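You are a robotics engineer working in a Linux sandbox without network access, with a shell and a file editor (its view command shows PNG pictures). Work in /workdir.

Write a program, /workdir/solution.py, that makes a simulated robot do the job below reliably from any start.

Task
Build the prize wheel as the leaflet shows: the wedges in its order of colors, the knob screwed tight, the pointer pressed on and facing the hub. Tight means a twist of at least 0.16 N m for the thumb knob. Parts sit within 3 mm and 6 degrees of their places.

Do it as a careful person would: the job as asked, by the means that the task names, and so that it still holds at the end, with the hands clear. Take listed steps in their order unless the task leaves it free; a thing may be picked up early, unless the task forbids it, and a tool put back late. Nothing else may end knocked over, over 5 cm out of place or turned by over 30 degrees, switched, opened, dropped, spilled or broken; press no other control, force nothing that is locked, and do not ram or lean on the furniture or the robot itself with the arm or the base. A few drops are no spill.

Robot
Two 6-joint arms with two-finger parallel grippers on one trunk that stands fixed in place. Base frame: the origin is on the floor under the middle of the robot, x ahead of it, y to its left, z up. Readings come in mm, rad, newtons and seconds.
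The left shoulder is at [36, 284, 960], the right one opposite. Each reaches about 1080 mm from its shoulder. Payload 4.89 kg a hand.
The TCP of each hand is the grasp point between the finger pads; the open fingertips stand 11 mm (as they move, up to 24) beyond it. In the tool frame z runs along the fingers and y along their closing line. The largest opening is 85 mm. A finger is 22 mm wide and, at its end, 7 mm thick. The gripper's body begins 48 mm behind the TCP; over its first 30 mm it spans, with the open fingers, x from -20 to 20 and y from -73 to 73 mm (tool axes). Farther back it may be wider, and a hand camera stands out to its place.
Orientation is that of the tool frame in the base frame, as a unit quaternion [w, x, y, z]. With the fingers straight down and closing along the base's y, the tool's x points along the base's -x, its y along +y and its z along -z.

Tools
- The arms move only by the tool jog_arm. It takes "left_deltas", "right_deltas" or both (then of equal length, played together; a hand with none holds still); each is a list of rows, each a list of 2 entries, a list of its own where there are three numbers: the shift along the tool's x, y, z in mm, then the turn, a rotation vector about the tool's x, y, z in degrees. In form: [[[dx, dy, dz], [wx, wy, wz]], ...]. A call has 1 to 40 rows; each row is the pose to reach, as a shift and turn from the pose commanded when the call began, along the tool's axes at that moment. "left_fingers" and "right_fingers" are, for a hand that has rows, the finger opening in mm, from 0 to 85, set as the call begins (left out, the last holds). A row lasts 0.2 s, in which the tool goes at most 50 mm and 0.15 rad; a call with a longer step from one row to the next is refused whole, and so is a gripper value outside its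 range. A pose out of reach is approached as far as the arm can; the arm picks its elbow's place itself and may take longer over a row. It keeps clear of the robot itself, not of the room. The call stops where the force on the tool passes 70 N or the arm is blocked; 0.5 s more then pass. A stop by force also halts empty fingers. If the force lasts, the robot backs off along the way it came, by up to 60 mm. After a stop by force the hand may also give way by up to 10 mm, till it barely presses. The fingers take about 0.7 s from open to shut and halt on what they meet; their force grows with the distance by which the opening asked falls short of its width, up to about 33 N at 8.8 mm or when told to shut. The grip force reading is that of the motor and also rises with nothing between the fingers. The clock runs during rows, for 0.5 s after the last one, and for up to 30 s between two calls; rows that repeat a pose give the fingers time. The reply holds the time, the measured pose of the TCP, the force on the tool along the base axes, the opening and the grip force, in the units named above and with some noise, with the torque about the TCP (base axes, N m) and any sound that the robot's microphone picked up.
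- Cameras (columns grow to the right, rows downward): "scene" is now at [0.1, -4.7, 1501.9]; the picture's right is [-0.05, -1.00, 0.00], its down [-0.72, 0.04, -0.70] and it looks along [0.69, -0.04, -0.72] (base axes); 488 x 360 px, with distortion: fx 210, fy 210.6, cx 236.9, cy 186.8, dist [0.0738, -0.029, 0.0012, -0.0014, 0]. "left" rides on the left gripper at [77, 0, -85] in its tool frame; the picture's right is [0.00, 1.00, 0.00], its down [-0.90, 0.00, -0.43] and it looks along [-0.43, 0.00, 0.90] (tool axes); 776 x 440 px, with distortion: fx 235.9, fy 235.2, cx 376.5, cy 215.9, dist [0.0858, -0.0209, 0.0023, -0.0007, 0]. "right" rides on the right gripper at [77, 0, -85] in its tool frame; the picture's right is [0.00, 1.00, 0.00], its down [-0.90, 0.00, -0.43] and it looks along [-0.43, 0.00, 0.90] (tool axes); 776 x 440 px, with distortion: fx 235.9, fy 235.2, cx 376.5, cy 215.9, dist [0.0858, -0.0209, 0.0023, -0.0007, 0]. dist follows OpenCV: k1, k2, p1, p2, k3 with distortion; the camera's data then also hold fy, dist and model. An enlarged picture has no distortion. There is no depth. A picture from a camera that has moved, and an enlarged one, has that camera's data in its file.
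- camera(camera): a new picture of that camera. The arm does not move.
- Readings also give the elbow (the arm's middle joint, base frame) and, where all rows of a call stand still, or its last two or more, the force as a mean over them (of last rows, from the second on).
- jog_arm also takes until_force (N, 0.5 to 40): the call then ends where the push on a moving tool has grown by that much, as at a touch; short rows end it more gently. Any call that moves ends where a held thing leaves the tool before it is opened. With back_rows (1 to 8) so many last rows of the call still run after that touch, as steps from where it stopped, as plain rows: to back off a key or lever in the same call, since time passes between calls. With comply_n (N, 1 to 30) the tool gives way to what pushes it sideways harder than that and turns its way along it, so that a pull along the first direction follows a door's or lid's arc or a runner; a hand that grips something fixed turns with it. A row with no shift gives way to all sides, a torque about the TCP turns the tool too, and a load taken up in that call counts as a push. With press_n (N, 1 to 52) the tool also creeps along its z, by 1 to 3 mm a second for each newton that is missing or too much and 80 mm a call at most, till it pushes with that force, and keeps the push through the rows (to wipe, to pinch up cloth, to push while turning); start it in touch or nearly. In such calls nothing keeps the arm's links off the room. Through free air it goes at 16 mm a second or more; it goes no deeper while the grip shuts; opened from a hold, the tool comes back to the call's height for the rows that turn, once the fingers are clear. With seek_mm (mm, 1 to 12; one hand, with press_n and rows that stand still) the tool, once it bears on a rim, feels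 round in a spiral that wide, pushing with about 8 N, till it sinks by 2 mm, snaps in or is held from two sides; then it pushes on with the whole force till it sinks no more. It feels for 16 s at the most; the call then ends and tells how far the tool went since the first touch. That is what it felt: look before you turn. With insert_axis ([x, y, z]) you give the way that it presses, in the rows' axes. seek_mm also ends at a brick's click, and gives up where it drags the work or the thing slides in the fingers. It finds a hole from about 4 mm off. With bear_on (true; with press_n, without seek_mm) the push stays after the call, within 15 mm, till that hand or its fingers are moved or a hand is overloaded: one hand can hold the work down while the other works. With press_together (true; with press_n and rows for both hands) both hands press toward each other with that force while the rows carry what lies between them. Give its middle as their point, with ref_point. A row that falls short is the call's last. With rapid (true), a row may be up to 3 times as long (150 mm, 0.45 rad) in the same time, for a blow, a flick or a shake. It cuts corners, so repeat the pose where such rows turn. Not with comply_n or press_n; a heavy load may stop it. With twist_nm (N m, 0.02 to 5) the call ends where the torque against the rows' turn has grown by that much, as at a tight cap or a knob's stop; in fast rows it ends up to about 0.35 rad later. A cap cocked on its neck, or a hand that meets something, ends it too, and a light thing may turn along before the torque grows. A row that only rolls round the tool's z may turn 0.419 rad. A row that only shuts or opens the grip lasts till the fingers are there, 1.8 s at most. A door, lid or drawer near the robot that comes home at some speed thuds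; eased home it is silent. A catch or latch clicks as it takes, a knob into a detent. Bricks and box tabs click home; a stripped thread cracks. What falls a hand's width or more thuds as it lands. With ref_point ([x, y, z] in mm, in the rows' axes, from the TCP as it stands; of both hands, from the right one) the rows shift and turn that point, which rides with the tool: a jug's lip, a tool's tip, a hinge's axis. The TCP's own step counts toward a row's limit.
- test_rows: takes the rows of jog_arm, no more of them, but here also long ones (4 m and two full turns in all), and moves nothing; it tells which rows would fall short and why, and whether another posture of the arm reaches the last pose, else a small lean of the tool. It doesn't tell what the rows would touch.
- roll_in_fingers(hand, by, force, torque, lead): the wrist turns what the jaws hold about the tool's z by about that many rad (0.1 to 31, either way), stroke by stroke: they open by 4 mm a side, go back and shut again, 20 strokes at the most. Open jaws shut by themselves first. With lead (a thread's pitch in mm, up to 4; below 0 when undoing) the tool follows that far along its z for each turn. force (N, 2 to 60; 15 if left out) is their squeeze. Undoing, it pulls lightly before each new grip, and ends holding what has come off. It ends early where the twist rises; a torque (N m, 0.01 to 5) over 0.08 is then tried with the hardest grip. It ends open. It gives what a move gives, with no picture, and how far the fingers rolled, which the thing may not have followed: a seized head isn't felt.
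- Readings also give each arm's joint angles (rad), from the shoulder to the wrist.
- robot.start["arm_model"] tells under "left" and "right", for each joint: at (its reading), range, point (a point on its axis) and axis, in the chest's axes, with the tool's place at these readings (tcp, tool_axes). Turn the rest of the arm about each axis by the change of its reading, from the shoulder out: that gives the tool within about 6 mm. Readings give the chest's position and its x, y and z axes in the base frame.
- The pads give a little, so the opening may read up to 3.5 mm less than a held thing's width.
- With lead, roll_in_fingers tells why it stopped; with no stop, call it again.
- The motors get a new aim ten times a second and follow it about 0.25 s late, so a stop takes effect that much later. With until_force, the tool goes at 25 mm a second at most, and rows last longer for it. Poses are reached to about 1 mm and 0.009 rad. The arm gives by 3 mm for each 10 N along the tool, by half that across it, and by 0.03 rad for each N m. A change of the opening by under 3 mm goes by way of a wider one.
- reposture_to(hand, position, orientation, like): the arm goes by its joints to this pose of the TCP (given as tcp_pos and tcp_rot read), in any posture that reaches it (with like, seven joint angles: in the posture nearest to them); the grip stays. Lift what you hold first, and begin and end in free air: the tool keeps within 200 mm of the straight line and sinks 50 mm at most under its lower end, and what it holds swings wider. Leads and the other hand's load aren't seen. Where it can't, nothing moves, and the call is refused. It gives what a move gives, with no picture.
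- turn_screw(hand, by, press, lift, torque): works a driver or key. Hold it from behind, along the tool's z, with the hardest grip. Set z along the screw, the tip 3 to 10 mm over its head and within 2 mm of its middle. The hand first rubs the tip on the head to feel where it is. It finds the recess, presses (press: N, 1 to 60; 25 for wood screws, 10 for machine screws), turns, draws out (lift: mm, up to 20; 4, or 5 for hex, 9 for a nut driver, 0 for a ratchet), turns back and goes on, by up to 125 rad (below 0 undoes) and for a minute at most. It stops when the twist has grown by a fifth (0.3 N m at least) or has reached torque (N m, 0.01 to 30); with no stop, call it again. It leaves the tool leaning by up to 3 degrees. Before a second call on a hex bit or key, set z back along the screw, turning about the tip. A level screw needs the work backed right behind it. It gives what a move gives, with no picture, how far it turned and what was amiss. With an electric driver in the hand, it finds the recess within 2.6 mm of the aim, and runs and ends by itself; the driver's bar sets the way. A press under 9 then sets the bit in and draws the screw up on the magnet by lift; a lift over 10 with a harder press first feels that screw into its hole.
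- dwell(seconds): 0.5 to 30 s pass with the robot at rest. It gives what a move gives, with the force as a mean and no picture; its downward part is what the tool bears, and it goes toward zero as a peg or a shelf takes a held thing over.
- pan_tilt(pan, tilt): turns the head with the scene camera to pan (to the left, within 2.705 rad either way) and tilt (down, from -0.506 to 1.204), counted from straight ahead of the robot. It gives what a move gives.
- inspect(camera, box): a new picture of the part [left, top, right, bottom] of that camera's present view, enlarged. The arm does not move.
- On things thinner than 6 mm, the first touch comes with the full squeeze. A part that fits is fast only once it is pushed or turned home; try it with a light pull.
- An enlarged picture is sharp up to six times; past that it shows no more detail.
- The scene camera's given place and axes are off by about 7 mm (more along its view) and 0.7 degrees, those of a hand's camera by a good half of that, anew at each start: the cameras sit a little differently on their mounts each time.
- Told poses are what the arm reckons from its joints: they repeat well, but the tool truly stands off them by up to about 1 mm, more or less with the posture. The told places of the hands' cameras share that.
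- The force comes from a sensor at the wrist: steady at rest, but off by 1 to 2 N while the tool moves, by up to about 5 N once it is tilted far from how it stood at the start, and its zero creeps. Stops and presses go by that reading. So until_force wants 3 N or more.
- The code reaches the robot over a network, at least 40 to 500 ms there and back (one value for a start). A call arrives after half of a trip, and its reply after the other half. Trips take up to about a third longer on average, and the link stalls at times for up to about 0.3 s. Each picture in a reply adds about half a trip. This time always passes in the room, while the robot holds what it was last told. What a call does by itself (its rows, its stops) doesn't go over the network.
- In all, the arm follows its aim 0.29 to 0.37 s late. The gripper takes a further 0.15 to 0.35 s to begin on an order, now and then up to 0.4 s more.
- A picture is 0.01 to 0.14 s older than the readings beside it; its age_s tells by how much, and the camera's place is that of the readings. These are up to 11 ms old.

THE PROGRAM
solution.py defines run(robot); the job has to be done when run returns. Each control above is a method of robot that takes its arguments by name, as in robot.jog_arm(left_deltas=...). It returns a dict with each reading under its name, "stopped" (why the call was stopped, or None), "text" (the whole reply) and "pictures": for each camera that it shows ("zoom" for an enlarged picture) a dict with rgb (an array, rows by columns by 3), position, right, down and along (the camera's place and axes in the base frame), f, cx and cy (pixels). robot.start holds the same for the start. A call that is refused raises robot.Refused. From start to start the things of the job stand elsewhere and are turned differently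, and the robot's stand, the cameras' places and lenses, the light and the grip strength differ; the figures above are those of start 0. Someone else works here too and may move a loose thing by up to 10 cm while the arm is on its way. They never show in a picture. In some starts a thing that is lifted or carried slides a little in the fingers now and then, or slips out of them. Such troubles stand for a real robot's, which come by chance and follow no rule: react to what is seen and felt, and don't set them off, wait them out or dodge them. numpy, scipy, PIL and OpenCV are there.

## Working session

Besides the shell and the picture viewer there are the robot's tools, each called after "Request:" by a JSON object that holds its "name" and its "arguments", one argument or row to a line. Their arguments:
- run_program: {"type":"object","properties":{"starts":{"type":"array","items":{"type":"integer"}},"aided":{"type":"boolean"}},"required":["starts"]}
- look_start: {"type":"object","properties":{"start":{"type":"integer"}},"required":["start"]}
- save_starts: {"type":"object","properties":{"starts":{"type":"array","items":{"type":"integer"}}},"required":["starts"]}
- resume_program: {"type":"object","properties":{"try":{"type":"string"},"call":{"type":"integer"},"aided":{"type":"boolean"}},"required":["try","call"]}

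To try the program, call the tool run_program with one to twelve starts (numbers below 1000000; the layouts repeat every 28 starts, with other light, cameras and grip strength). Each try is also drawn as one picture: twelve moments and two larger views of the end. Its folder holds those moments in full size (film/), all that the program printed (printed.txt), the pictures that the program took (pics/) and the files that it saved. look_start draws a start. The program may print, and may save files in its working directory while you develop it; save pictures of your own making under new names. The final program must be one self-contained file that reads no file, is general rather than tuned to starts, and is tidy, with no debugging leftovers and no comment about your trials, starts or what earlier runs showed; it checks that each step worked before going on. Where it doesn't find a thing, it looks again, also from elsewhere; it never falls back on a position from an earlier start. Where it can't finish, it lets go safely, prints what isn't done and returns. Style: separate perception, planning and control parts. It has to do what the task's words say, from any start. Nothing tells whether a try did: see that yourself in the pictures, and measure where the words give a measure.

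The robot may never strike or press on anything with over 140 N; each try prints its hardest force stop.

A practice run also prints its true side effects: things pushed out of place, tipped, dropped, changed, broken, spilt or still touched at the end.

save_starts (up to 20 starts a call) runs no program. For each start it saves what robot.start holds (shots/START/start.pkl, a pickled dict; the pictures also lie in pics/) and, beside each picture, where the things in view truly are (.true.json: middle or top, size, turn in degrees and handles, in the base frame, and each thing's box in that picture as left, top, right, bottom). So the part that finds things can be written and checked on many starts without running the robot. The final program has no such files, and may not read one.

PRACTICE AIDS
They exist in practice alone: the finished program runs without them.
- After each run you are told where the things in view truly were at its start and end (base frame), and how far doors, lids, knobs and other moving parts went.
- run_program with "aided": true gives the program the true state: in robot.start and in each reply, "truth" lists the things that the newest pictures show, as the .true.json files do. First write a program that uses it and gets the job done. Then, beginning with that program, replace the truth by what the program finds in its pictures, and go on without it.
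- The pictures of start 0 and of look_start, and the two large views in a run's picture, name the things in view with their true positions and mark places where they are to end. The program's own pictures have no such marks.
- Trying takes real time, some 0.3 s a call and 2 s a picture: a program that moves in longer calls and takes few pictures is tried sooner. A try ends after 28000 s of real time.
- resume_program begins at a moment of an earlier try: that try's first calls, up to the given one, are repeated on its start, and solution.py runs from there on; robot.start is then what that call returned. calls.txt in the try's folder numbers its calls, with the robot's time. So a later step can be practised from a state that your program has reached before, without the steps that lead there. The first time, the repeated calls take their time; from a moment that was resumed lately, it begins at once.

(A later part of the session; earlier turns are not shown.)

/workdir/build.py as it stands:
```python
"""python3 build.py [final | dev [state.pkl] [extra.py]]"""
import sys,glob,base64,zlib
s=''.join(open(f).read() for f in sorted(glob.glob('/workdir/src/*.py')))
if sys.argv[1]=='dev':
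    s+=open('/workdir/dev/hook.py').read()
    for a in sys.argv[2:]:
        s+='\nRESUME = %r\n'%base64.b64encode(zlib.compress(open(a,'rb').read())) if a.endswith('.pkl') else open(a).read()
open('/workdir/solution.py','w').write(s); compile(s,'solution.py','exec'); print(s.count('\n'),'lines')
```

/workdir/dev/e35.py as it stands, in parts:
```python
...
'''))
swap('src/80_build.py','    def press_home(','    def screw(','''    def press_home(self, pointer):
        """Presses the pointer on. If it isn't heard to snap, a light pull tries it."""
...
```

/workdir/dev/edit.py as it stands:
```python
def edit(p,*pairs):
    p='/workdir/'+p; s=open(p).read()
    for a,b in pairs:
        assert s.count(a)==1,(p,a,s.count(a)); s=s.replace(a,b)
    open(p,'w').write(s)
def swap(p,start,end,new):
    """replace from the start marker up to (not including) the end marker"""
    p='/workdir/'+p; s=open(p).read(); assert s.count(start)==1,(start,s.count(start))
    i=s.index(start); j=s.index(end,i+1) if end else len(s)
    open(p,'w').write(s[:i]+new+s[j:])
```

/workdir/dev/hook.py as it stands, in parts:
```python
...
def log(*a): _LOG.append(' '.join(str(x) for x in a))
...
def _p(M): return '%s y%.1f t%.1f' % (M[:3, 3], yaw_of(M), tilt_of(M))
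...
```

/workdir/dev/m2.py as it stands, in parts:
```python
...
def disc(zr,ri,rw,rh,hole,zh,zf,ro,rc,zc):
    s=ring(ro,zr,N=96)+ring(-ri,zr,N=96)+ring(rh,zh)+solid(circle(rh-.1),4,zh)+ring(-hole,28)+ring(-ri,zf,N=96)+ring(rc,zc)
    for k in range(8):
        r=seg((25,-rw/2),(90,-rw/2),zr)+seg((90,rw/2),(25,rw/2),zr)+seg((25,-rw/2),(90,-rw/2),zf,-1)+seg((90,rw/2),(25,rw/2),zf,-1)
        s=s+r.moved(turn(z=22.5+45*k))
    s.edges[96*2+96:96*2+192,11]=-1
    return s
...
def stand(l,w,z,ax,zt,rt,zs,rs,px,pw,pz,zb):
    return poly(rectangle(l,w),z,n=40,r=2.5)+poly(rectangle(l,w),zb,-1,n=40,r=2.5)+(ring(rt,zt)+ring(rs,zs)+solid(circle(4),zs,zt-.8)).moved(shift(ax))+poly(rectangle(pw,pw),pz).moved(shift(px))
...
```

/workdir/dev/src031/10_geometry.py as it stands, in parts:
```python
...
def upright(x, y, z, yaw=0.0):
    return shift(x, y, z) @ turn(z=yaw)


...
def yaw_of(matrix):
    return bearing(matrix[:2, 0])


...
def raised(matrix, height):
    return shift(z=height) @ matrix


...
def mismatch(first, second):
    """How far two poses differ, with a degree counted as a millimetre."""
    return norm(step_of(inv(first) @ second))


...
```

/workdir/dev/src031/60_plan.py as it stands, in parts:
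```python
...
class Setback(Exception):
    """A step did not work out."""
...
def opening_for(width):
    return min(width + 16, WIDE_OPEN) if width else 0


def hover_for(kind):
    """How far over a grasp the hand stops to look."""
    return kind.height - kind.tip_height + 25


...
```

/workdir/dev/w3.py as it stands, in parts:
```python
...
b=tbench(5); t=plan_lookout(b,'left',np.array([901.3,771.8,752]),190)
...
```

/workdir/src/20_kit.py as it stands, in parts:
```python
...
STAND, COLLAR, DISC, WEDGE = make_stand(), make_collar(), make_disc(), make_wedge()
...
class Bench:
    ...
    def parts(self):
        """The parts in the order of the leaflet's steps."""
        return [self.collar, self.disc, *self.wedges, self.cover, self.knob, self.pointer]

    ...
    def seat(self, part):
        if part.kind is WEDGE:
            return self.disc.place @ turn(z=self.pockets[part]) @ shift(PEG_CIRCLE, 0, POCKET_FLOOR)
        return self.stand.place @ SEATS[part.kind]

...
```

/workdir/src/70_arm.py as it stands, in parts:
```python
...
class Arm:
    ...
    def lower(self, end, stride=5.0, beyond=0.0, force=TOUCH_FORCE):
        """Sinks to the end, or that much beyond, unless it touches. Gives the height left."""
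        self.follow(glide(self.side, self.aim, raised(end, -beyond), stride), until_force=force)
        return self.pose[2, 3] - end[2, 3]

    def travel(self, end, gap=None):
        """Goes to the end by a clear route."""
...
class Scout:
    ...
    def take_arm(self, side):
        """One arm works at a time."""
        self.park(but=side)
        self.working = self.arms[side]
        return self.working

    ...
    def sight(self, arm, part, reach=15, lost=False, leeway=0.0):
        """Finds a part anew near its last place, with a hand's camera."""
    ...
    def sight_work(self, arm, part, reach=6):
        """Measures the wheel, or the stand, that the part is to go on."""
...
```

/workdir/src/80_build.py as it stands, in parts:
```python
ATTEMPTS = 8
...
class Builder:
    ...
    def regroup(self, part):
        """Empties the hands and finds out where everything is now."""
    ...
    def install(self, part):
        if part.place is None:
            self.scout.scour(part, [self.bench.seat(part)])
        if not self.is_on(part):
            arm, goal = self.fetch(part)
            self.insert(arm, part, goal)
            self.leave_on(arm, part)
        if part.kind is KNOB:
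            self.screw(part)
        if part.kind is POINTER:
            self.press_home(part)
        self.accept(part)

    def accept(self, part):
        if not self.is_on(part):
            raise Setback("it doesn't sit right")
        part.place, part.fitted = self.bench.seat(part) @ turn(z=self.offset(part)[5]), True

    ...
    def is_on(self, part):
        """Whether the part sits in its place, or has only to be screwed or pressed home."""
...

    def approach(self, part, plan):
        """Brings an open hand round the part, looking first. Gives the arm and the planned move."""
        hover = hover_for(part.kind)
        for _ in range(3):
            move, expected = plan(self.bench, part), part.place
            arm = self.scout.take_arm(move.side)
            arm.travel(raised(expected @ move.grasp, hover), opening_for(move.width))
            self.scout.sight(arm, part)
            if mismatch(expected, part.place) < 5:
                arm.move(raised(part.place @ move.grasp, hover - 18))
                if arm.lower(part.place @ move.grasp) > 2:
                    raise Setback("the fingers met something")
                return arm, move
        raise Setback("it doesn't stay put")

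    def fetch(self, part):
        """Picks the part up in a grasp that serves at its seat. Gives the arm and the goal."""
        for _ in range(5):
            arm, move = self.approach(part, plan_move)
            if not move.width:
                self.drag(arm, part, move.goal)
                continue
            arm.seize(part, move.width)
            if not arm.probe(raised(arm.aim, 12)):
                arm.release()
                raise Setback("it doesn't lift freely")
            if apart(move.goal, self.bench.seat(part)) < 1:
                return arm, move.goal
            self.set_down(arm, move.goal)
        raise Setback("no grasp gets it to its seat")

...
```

```bash
cd /workdir; cat dev/hook.py; cat dev/x_stop.py; for r in 024_start2826 024_start2829 024_start2832 031_start2850 031_start2854 034_start5604 031_start2867; do echo == $r; grep -v "^Fitted\|^Leaflet" runs/$r/printed.txt; done; cat dev/lint.py
```

```text
# ---------------- development hook ----------------
import pickle, time, traceback, sys, base64, zlib
np.set_printoptions(precision=1, suppress=True, linewidth=200)
_OFF = {'stand': -20, 'wedge': 24.5, 'pointer': 17}
_T = {}; _N = [0]; _LOG = []; _B = []
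_print = print
def log(*a): _LOG.append(' '.join(str(x) for x in a))
def print(*a): log('##', *a); (None if str(a[0]).startswith(('Fitted', 'Leaflet')) else _print(_N[0], *a))
def _flush(): pickle.dump(_C, open('cases.pkl', 'wb')); open('log.txt', 'w').write('\n'.join(_LOG) + '\n')
def _truth(part):
    for n, t in _T.items():
        if part.name in n and 'centre' in t: return upright(*t['centre'][:2], t['foot_top_z'][0], t['yaw']) @ shift(_OFF.get(n.split()[1], 0)), t.get('tilt')
def _true(part):
    t = _truth(part)
    return 'err %s tilt %s' % (step_of(inv(part.kind.twin(t[0], part.place)) @ part.place), t[1]) if t else ''
def _p(M): return '%s y%.1f t%.1f' % (M[:3, 3], yaw_of(M), tilt_of(M))
class _Robot:
    def __init__(s, r): s.r = r; s.start = dict(r.start); s.Refused = r.Refused
    def __getattr__(s, name):
        def call(**k):
            r = getattr(s.r, name)(**k); _N[0] += 1
            tr = r.get('truth')
            for t in (tr['things'] if isinstance(tr, dict) else tr) if tr else ():
                o = _T.get(t['name']); _T[t['name']] = t
                if o and 'centre' in t and _B and norm(np.subtract(o['centre'], t['centre'])) > 12 and t['centre'][2] < 770 and not (_B[0].bench.loose and _B[0].bench.loose[0].name in t['name']): print('TRUTH moved', t['name'], o['centre'], t['centre'])
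            if name == 'jog_arm':
                d = 'left' if 'left_deltas' in k else 'right'
                log('  %d %.0fs %s n%d' % (_N[0], r['time'], d[0], len(k[d + '_deltas'])), ' '.join('%s=%s' % (a.split('_')[a.endswith('fingers')], b) for a, b in k.items() if 'deltas' not in a and 'axis' not in a),
                    np.array(r[d + '_tcp_pos']), 'F', np.array(r[d + '_wrist_force']), 'Mz', r[d + '_wrist_torque'][2], 'g', r[d + '_finger_gap'], r[d + '_grasp_force'], 'j6 %.0f' % np.degrees(r[d + '_joint angles'][-1]), r.get('heard') or '', (r['stopped'] or '').replace('the force on the tool changed by as much as was asked', 'TOUCH').replace('stopped in ', '').split(';')[0][:110])
            return r
        return call
def _draw(view, shape, place, tag):
    img = np.ascontiguousarray(view.image[:, :, ::-1]).astype(np.uint8); m = Matches(view, shape, place, 1)
    for p, o in zip(m.pixels, m.pair(0, m.tolerance)[1] / m.weights): cv2.circle(img, tuple(np.round(p * 8).astype(int).tolist()), 12, (255, 255, 0) if o > .5 else (255, 0, 255), -1, cv2.LINE_AA, 3)
    cv2.imwrite('o%03d_%s.jpg' % (_N[0], tag.replace(' ', '_')), img)
_C = []
def _case(what, view, **k): _C.append(dict(what=what, n=_N[0], mount=view.mount, balance=view.balance, screens=[np.float32(x) for x in view.screens], **k))
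def _wrap(owner, name, after):
    old = owner[name] if isinstance(owner, dict) else getattr(owner, name)
    def new(*a, **k):
        t = time.process_time(); r = old(*a, **k); after(r, time.process_time() - t, *a); return r
    owner.__setitem__(name, new) if isinstance(owner, dict) else setattr(owner, name, new)
def _a_rec(r, t, view, bench, part, *a):
    _case('sight', view, things={p.name: (p.place, p.fitted) for p in bench.all_but()}, table=bench.table, name=part.name, place=part.place, args=a, true=_truth(part))
    if r is None: log(_N[0], 'sight', part.name, 'NONE %.1fs' % t, _p(part.place), _true(part)); _draw(view, part.kind.shape, part.place, 'none_' + part.name); return
    q = copy.copy(part); q.place = r.place; free = fit(view, part.kind.shape, r.place, part.kind.spread(1, 1, 3, 3, 3, 2), 1)
    log(_N[0], 'sight', part.name, _p(r.place), 'sup %.2f col %.2f mis %.2f' % (r.support, colour_doubt(view, part, r.place), misgiving(r, bench, part, a[1])), 'moved', step_of(inv(part.place) @ r.place), 'free', step_of(inv(r.place) @ free.place)[2:5], '%.2f' % free.support, _true(q), '%.1fs' % t); _draw(view, part.kind.shape, r.place, part.name)
def _a_grp(r, t, view, group, z):
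    q = copy.copy(group[0]); q.place = r.place; _case('group', view, group=[(p.name, p.place) for p in group], z=z, true=_truth(q))
    log(_N[0], 'group', q.name, _p(r.place), 'sup %.2f' % r.support, 'moved', (r.place - group[0].place)[:2, 3], '%.1f' % yaw_of(inv(group[0].place) @ r.place), _true(q), '%.1fs' % t); _draw(view, shape_of(group, group[0].place), r.place, 'group')
def _a_mea(r, t, view, kind, tool, hold):
    name = [p.name for p in _B[0].bench.parts if p.kind is kind][0]; _case('load', view, name=name, tool=tool, hold=hold)
    log(_N[0], 'load', step_of(inv(tool @ hold) @ r.place), 'sup %.2f' % r.support); _draw(view, kind.shape, r.place, 'load')
def _a_on(r, t, b, part):
    if norm(b.offset(part)[:2]) < 15: log('is_on', part.name, r, b.offset(part))
def _a_low(r, t, *a): log('      left %.1f' % r)
def _a_cal(r, t, *a): log('calib', np.round(step_of(r[0]), 2).tolist(), 'loss %.2f %.1fs' % (r[2], t))
def _a_sur(r, t, sc, *a):
    log('survey %.1fs' % t, 'missing', [p.name for p in sc.bench.loose if p not in r])
    for p, s in r.items(): log('   ', p.name, _p(p.place), 'sup %.2f merit %.2f doubt %.2f' % (s.support, s.merit, doubt(s, p)), _true(p))
def _state(*a):
    b = _B[0]; B = b.bench
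    st = dict(parts={p.name: (p.place, p.fitted, B.pockets.get(p)) for p in [B.leaflet, B.stand] + B.parts}, table=B.table, order=[w.name for w in B.wedges], n=_N[0],
              eyes={e.name: {k: (v.__dict__ if k == 'lens' else v) for k, v in e.__dict__.items() if k != 'robot'} for e in [b.scout.scene] + [x.eye for x in b.scout.arms.values()]})
    pickle.dump(st, open('state%03d.pkl' % _N[0], 'wb')); log('STATE', _N[0]); _flush()
def _a_stock(r, t, sc):
    log('stock', 'table', sc.bench.table, 'leaflet', _p(sc.bench.leaflet.place), 'bal', sc.scene.balance, [a.eye.balance for a in sc.arms.values()])
    for p in sc.bench.all_but(sc.bench.leaflet): log('   ', p.name, _p(p.place), _true(p))
    _state()
def _a_plan(r, t, b, part): log('plan', part.name, r.side, 'lean %.0f head %.0f cost %.0f' % (np.degrees(np.arctan2(-r.grasp[2, 0], -r.grasp[2, 2])), bearing(r.grasp[:2, 1]) - 90, r.cost), _p(r.goal), '%.1fs' % t)
G = globals()
for _n, _f in (('recognise', _a_rec), ('recognise_group', _a_grp), ('measure_held', _a_mea), ('calibrate', _a_cal), ('plan_move', _a_plan), ('plan_stroke', _a_plan)): _wrap(G, _n, _f)
_wrap(Scout, 'survey', _a_sur); _wrap(Scout, 'take_stock', _a_stock); _wrap(Builder, 'install', _state); _wrap(Builder, 'is_on', _a_on); _wrap(Arm, 'lower', _a_low)
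RESUME = None
def extra(b): pass
def run(robot):
    R = _Robot(robot); t0 = time.time()
    if RESUME:
        st = pickle.loads(zlib.decompress(base64.b64decode(RESUME))); _N[0] = st['n']
        R.start = dict(R.dwell(seconds=0.5)); R.start['pictures'] = {n: R.camera(camera=n)['pictures'][n] for n in st['eyes']}
    b = Builder(R); _B.append(b)
    if RESUME:
        B = b.bench; B.table = st['table']; B.wedges.sort(key=lambda w: st['order'].index(w.name))
        for p in [B.leaflet, B.stand] + B.parts:
            p.place, p.fitted, k = st['parts'][p.name]
            if k is not None: B.pockets[p] = k
        for e in [b.scout.scene] + [x.eye for x in b.scout.arms.values()]: e.mount, e.balance = st['eyes'][e.name]['mount'], st['eyes'][e.name]['balance']
        b.scout.take_stock = lambda: None
    try: extra(b); b.build()
    except Exception: print(traceback.format_exc()[-900:])
    finally: _print('calls', _N[0], 'cpu %.0f wall %.0f' % (time.process_time(), time.time() - t0)); _flush()

def extra(b):
    def build():
        b.fit_up_to(b.bench.wedges[1]); b.withdraw()
    b.build = build
== 024_start2826
Trouble with the yellow wedge: the yellow wedge is not where it was
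Trouble with the red wedge: the fingers don't hold it
The black wedge needs a closer look
The knob took a twist of 0.45 N m
The prize wheel is complete.
== 024_start2829
Trouble with the collar: the fingers don't hold it
Trouble with the white wedge: the fingers don't hold it
Trouble with the orange wedge: the fingers don't hold it
The black wedge needs a closer look
The knob took a twist of 0.40 N m
Trouble with the pointer: the fingers don't hold it
The prize wheel is complete.
== 024_start2832
The black wedge needs a closer look
The knob took a twist of 0.46 N m
The prize wheel is complete.
== 031_start2850
Trouble with the kit: the red wedge is not where it was
Trouble with the collar: the fingers don't hold it
The black wedge needs a closer look
The knob took a twist of 0.40 N m
The prize wheel is complete.
== 031_start2854
The black wedge needs a closer look
The knob took a twist of 0.70 N m
The prize wheel is complete.
== 034_start5604
The black wedge needs a closer look
The knob took a twist of 0.53 N m
The prize wheel is complete.
== 031_start2867
Trouble with the black wedge: the fingers don't hold it
Trouble with the green wedge: it doesn't sit right
The knob took a twist of 0.39 N m
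The prize wheel is complete.
import ast,builtins,re,sys,glob,symtable
s=''.join(open(f).read() for f in sorted(glob.glob('/workdir/src/*.py')))
top=symtable.symtable(s,'s','exec'); defined={x.get_name() for x in top.get_symbols() if x.is_assigned() or x.is_imported() or x.is_namespace()}|set(dir(builtins))
def walk(t):
    for x in t.get_symbols():
        if x.is_global() and x.is_referenced() and x.get_name() not in defined: print('undefined',x.get_name(),'in',t.get_name())
    for c in t.get_children(): walk(c)
walk(top)
tree=ast.parse(s); used={n.id for n in ast.walk(tree) if isinstance(n,ast.Name) and isinstance(n.ctx,ast.Load)}|{n.attr for n in ast.walk(tree) if isinstance(n,ast.Attribute) and isinstance(n.ctx,ast.Load)}
for n in ast.walk(tree):
    if isinstance(n,(ast.FunctionDef,ast.ClassDef)) and n.name not in used and not n.name.startswith('__') and n.name!='run': print('unused',n.name)
    if isinstance(n,ast.Attribute) and isinstance(n.ctx,ast.Store) and n.attr not in used: print('unused attr',n.attr)
    if isinstance(n,ast.FunctionDef):
        loads={m.id for m in ast.walk(n) if isinstance(m,ast.Name) and isinstance(m.ctx,ast.Load)}
        for v in {m.id for m in ast.walk(n) if isinstance(m,ast.Name) and isinstance(m.ctx,ast.Store)}|{a.arg for a in n.args.args}:
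            if v not in loads and v not in('_','self'): print('unused var',v,'in',n.name)
for x in top.get_symbols():
    if (x.is_assigned() or x.is_imported()) and x.get_name() not in used and x.get_name()!='run': print('unused global',x.get_name())
L=[(i+1,len(l)) for i,l in enumerate(s.split('\n')) if len(l)>100]; print(len(L),'long lines of',s.count('\n'))
```

```bash
cd /workdir/dev; cat > e36.py <<'E'
from edit import *
edit('src/80_build.py',
('''        if not self.is_on(part):
            arm, goal = self.fetch(part)
''','''        if not self.found_on(part):
            arm, goal = self.fetch(part)
'''),
('''    def accept(self, part):
''','''    def found_on(self, part):
        """Whether the part is on already. Only a close look tells that a wedge rides on a rib."""
        if part.kind is WEDGE and self.is_on(part) and len(part.letdowns) < ATTEMPTS - 2:
            arm, _ = self.hover(part, plan_move)
            self.scout.sight_work(arm, part)
        return self.is_on(part)

    def accept(self, part):
'''))
swap('src/80_build.py','    def approach(self, part, plan):','    def fetch(self, part):','''    def hover(self, part, plan):
        """Brings an open hand over the part and looks. Gives the arm and the planned move."""
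        for _ in range(3):
            move, expected = plan(self.bench, part), part.place
            arm = self.scout.take_arm(move.side)
            arm.travel(raised(expected @ move.grasp, hover_for(part.kind)), opening_for(move.width))
            self.scout.sight(arm, part)
            if mismatch(expected, part.place) < 5:
                return arm, move
        raise Setback("it doesn't stay put")

    def approach(self, part, plan):
        """Brings an open hand round the part, looking first. Gives the arm and the planned move."""
        arm, move = self.hover(part, plan)
        arm.move(raised(part.place @ move.grasp, hover_for(part.kind) - 18))
        if arm.lower(part.place @ move.grasp) > 2:
            raise Setback("the fingers met something")
        return arm, move

''')
E
cat edit.py; python3 e36.py; cat > x_stock.py <<'E'
def extra(b):
    b.build = b.scout.take_stock
E
cd ..; sed -n 78,140p src/80_build.py; python3 build.py dev dev/x_stock.py
```

```text
def edit(p,*pairs):
    p='/workdir/'+p; s=open(p).read()
    for a,b in pairs:
        assert s.count(a)==1,(p,a,s.count(a)); s=s.replace(a,b)
    open(p,'w').write(s)
def swap(p,start,end,new):
    """replace from the start marker up to (not including) the end marker"""
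    p='/workdir/'+p; s=open(p).read(); assert s.count(start)==1,(start,s.count(start))
    i=s.index(start); j=s.index(end,i+1) if end else len(s)
    open(p,'w').write(s[:i]+new+s[j:])
        if part and not self.is_on(part):
            move = Move(arm.side, inv(arm.hold), arm.width)
            landing = plan_landing(self.bench, part, move, stopovers(self.bench, part, 20))
            self.set_down(arm, cheapest([landing], "there is no room to set it down").goal)
        elif part or arm.reading("grasp_force") > 2:
            arm.release()

    def install(self, part):
        if part.place is None:
            self.scout.scour(part, [self.bench.seat(part)])
        if not self.found_on(part):
            arm, goal = self.fetch(part)
            self.insert(arm, part, goal)
            self.leave_on(arm, part)
        if part.kind is KNOB:
            self.screw(part)
        if part.kind is POINTER:
            self.press_home(part)
        self.accept(part)

    def found_on(self, part):
        """Whether the part is on already. Only a close look tells that a wedge rides on a rib."""
        if part.kind is WEDGE and self.is_on(part) and len(part.letdowns) < ATTEMPTS - 2:
            arm, _ = self.hover(part, plan_move)
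            self.scout.sight_work(arm, part)
        return self.is_on(part)

    def accept(self, part):
        if not self.is_on(part):
            raise Setback("it doesn't sit right")
        part.place, part.fitted = self.bench.seat(part) @ turn(z=self.offset(part)[5]), True

    def offset(self, part):
        """The part's shift and turn from its seat."""
        return step_of(inv(part.kind.twin(self.bench.seat(part), part.place)) @ part.place)

    def is_on(self, part):
        """Whether the part sits in its place, or has only to be screwed or pressed home."""
        offset = self.offset(part)
        aside, height, tilt, yaw = norm(offset[:2]), offset[2], norm(offset[3:5]), abs(offset[5])
        if part.kind is WEDGE:
            return aside < 2.5 and -4 < height < 1.5 and tilt < 1.8 and yaw < 3
        threaded = aside < 6    # so near, the axle or the post runs through it and centres it
        aligned = tilt < 3 and (yaw < 5 or part.kind is KNOB)
        return threaded and aligned and -3 < height < part.kind.drive + 2

    def hover(self, part, plan):
        """Brings an open hand over the part and looks. Gives the arm and the planned move."""
        for _ in range(3):
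            move, expected = plan(self.bench, part), part.place
            arm = self.scout.take_arm(move.side)
            arm.travel(raised(expected @ move.grasp, hover_for(part.kind)), opening_for(move.width))
            self.scout.sight(arm, part)
            if mismatch(expected, part.place) < 5:
                return arm, move
        raise Setback("it doesn't stay put")

    def approach(self, part, plan):
        """Brings an open hand round the part, looking first. Gives the arm and the planned move."""
        arm, move = self.hover(part, plan)
        arm.move(raised(part.place @ move.grasp, hover_for(part.kind) - 18))
        if arm.lower(part.place @ move.grasp) > 2:
            raise Setback("the fingers met something")
2282 lines
```

Request:
{"name": "run_program", "arguments": {
  "starts": [5603]
}}

```text
start 5603: the program ran to its end; ended at 106 s after 44 calls; force stops 0; side effects: none; picture: runs/035_start5603/film.png
truly, at the start (base frame, mm): wheel stand middle [887.0, -89.0, 778.0], turned -89.0 degrees; glide collar middle [712.0, -48.0, 745.0], turned -92.0 degrees; ribbed disc middle [887.0, 185.0, 754.0], turned -74.0 degrees; red wedge middle [824.0, -384.0, 753.0], turned 10.0 degrees; white wedge middle [698.0, -140.0, 753.0], turned 177.0 degrees; blue wedge middle [1038.0, -443.0, 753.0], turned 157.0 degrees; yellow wedge middle [701.0, -525.0, 753.0], turned -49.0 degrees; purple wedge middle [777.0, -288.0, 753.0], turned -174.0 degrees; green wedge middle [952.0, -292.0, 753.0], turned -161.0 degrees; black wedge middle [712.0, -413.0, 753.0], turned -8.0 degrees; orange wedge middle [848.0, -540.0, 753.0], turned -31.0 degrees; hub cover middle [697.0, 37.0, 749.0], turned 179.0 degrees; thumb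 knob middle [813.0, 386.0, 753.0], turned 42.0 degrees; arrow pointer middle [695.0, 158.0, 766.0], turned 146.0 degrees
truly, at the end (base frame, mm): wheel stand middle [887.0, -89.0, 778.0], turned -89.0 degrees; glide collar middle [712.0, -48.0, 745.0], turned -92.0 degrees; ribbed disc middle [887.0, 185.0, 754.0], turned -74.0 degrees; red wedge middle [824.0, -384.0, 753.0], turned 10.0 degrees; white wedge middle [698.0, -140.0, 753.0], turned 177.0 degrees; blue wedge middle [1038.0, -443.0, 753.0], turned 157.0 degrees; yellow wedge middle [701.0, -525.0, 753.0], turned -49.0 degrees; purple wedge middle [777.0, -288.0, 753.0], turned -174.0 degrees; green wedge middle [952.0, -292.0, 753.0], turned -161.0 degrees; black wedge middle [712.0, -413.0, 753.0], turned -8.0 degrees; orange wedge middle [848.0, -540.0, 753.0], turned -31.0 degrees; hub cover middle [697.0, 37.0, 749.0], turned 179.0 degrees; thumb knob middle [813.0, 386.0, 753.0], turned 42.0 degrees; arrow pointer middle [695.0, 158.0, 766.0], turned 146.0 degrees
calls 44 cpu 40 wall 173
```

```bash
cd /workdir; ls runs/035_start5603/*.pkl; cat > dev/x_5603.py <<'E'
def extra(b):
    B = b.bench; p = B.wedges[-1]
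    B.stand.place = upright(884.7, -71.3, 740, yaw_of(B.stand.place)); B.disc.place = upright(884.7, -71.3, 770, -87.4)
    for q in B.parts[:10]:
        if q is not B.disc: q.place = B.seat(q)
        q.fitted = q is not p
    log('pockets', [(w.name, B.pockets[w]) for w in B.wedges], _p(p.place))
    b.scout.working = b.scout.arms['right']; _N[0] = 245
    b.regroup(p)
E
python3 build.py dev runs/035_start5603/state044.pkl dev/x_5603.py
```

```text
runs/035_start5603/cases.pkl
runs/035_start5603/state044.pkl
2291 lines
```

Request:
{"name": "resume_program", "arguments": {
  "try": "034_start5603",
  "call": 245
}}

```text
start 5603: the program ran to its end; ended at 884 s after 206 calls; force stops 0; side effects: none; picture: runs/036_start5603/film.png
truly, at the start (base frame, mm): wheel stand middle [887.0, -89.0, 778.0], turned -89.0 degrees; glide collar middle [712.0, -48.0, 745.0], turned -92.0 degrees; ribbed disc middle [887.0, 185.0, 754.0], turned -74.0 degrees; red wedge middle [824.0, -384.0, 753.0], turned 10.0 degrees; white wedge middle [698.0, -140.0, 753.0], turned 177.0 degrees; blue wedge middle [1038.0, -443.0, 753.0], turned 157.0 degrees; yellow wedge middle [701.0, -525.0, 753.0], turned -49.0 degrees; purple wedge middle [777.0, -288.0, 753.0], turned -174.0 degrees; green wedge middle [952.0, -292.0, 753.0], turned -161.0 degrees; black wedge middle [712.0, -413.0, 753.0], turned -8.0 degrees; orange wedge middle [848.0, -540.0, 753.0], turned -31.0 degrees; hub cover middle [697.0, 37.0, 749.0], turned 179.0 degrees; thumb knob middle [813.0, 386.0, 753.0], turned 42.0 degrees; arrow pointer middle [695.0, 158.0, 766.0], turned 146.0 degrees
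truly, at the end (base frame, mm): wheel stand middle [885.0, -90.0, 778.0], turned -88.0 degrees; ribbed disc middle [885.0, -70.0, 784.0], turned -87.0 degrees; red wedge middle [888.0, -128.0, 789.0], turned -87.0 degrees; white wedge middle [928.0, -109.0, 789.0], turned -42.0 degrees; blue wedge middle [942.0, -67.0, 789.0], turned 3.0 degrees; yellow wedge middle [924.0, -26.0, 789.0], turned 48.0 degrees; purple wedge middle [882.0, -11.0, 789.0], turned 93.0 degrees; green wedge middle [842.0, -31.0, 789.0], turned 138.0 degrees; black wedge middle [827.0, -73.0, 789.0], turned -177.0 degrees; orange wedge middle [846.0, -113.0, 789.0], turned -132.0 degrees; hub cover middle [885.0, -70.0, 794.0], turned 129.0 degrees; thumb knob middle [884.0, -70.0, 818.0], turned 1.0 degrees; arrow pointer middle [887.0, -177.0, 786.0], turned -89.0 degrees
294 Trouble with the hub cover: the fingers don't hold it
414 The knob took a twist of 0.41 N m
447 The prize wheel is complete.
calls 447 cpu 41 wall 890
```

```bash
cd /workdir; python3 build.py final; python3 dev/lint.py; cp solution.py dev/solution_037.py; grep -n "purple\|left \|is_on\|load" runs/036_start5603/log.txt | cut -c1-200 | head -50
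```

```text
2187 lines
0 long lines of 2187
1:pockets [('yellow wedge', np.float64(135.0)), ('blue wedge', np.float64(90.0)), ('white wedge', np.float64(45.0)), ('red wedge', np.float64(0.0)), ('orange wedge', np.float64(315.0)), ('black wedge'
3:survey 11.7s missing ['purple wedge']
12:255 sight purple wedge [880.4  12.9 776. ] y92.2 t2.7 sup 0.86 col 0.04 mis -0.72 moved [ 1.3  0.5 -0.   2.   1.8 -0.4] free [0.2 0.4 0.1] 0.86  0.1s
14:257 sight purple wedge [881.3  13.1 776.6] y92.4 t0.1 sup 0.78 col 0.04 mis -0.64 moved [ 0.2 -1.   0.6 -2.1 -1.7  0.2] free [1.4 1.  0.4] 0.84  2.2s
15:is_on purple wedge True [ 1.2  0.5  0.6 -0.   0.1  0.1]
16:plan purple wedge right lean 10 head -60 cost 13 [881.9  11.9 776. ] y92.3 t0.0 0.1s
19:260 sight purple wedge [879.3  12.1 777.3] y91.9 t3.5 sup 0.90 col 0.03 mis -0.77 moved [-0.9  2.1  0.8  3.3  1.2 -0.5] free [ 0.4  0.4 -0.2] 0.91  0.1s
21:is_on purple wedge False [ 0.2  1.8  1.4  3.3  1.4 -0.5]
22:plan purple wedge right lean 10 head -60 cost 14 [881.1  12.1 775.9] y92.4 t0.1 0.1s
24:263 sight purple wedge [879.   11.7 777.8] y92.0 t3.7 sup 0.92 col 0.03 mis -0.79 moved [-0.4  0.3  0.5  0.2 -0.1  0.1] free [-0.1 -0.1  0.1] 0.92  0.1s
27:      left 0.3
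31:269 load [-0.1 -1.  -0.7  0.   0.2 -0.2] sup 0.91
35:      left 0.2
38:275 sight purple wedge [881.3  11.5 775.9] y92.6 t0.0 sup 0.93 col 0.04 mis -0.79 moved [-0.3 -0.1 -0.1  0.2 -0.2  0.2] free [ 0.   0.1 -0.2] 0.93  0.1s
40:is_on purple wedge True [-0.2 -0.7 -0.2  0.2  0.  -0.1]
41:is_on purple wedge True [-0.2 -0.7 -0.2  0.2  0.  -0.1]
43:## Fitted: purple wedge
48:is_on yellow wedge True [-0.2 -0.1  0.  -0.   0.1 -0.2]
50:is_on blue wedge True [-0.6  0.3 -0.5  0.   0.1  0.2]
52:is_on white wedge True [ 0.2  0.2 -0.1  0.   0.   0.2]
54:is_on red wedge True [-0.1 -0.  -0.3 -0.1  0.   0.3]
56:is_on orange wedge True [-0.3 -0.  -0.2 -0.  -0.   0.2]
58:is_on black wedge True [ 0.3  0.   0.6  0.   0.1 -0.3]
60:is_on green wedge True [0.  0.4 0.  0.  0.  0.2]
61:287 sight purple wedge [881.8  11.8 775.8] y92.7 t0.0 sup 0.95 col 0.04 mis -0.81 moved [-0.  -0.3 -0.2  0.   0.   0.2] free [-0.1 -0.1  0. ] 0.95  0.1s
62:is_on purple wedge True [-0.  -0.3 -0.2  0.   0.   0.2]
68:      left -0.1
71:  294 579s r n14  [841.4 -46.7 853. ] F [0.2 0.7 0. ] Mz 0.02 g 0.0 19.1 j6 -3  row 12 (right hand): the held thing left the tool
91:      left 0.1
95:314 load [ 1.5 -1.5 -0.3 -0.5 -0.3  0. ] sup 0.86
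98:317 load [ 0.3 -0.2  0.2 -0.1 -0.1 -0. ] sup 0.86
102:      left 0.1
107:is_on hub cover True [-0.2  0.1  0.   0.1  0.1 -0. ]
108:is_on hub cover True [-0.2  0.1  0.   0.1  0.1 -0. ]
111:plan knob left lean 15 head 22 cost 18 [885.3 -71.4 804.7] y-43.7 t0.2 0.0s
117:      left 1.6
121:333 load [-0.4  0.1  1.1 -0.4  0.6 -0.1] sup 0.88
124:336 load [ 0.4 -0.2 -0.5  0.1 -0.4  0.3] sup 0.86
127:  339 675s l n6 until=5.0 [881.4 -68.1 849.4] F [ 1.  -0.8  2.1] Mz -0.01 g 31.7 25.7 j6 2  row 6 (left hand): TOUCH
128:      left 0.2
133:is_on knob True [-0.5 -0.3  7.8 -0.4  0.5  0.1]
142:      left -0.2
197:      left -0.2
209:is_on knob True [-0.2 -0.1  0.4  0.1  0.1 -0.3]
211:is_on knob True [-0.2 -0.1  0.4  0.1  0.1 -0.3]
220:      left -0.1
224:423 load [-0.3 -1.6 -0.7  0.5  0.7 -0.6] sup 0.90
227:426 load [0.4 0.1 0.1 0.2 0.1 0. ] sup 0.90
231:      left -1.6
236:is_on pointer True [ 0.1  0.5  0.6 -0.  -0.2 -0.1]
```

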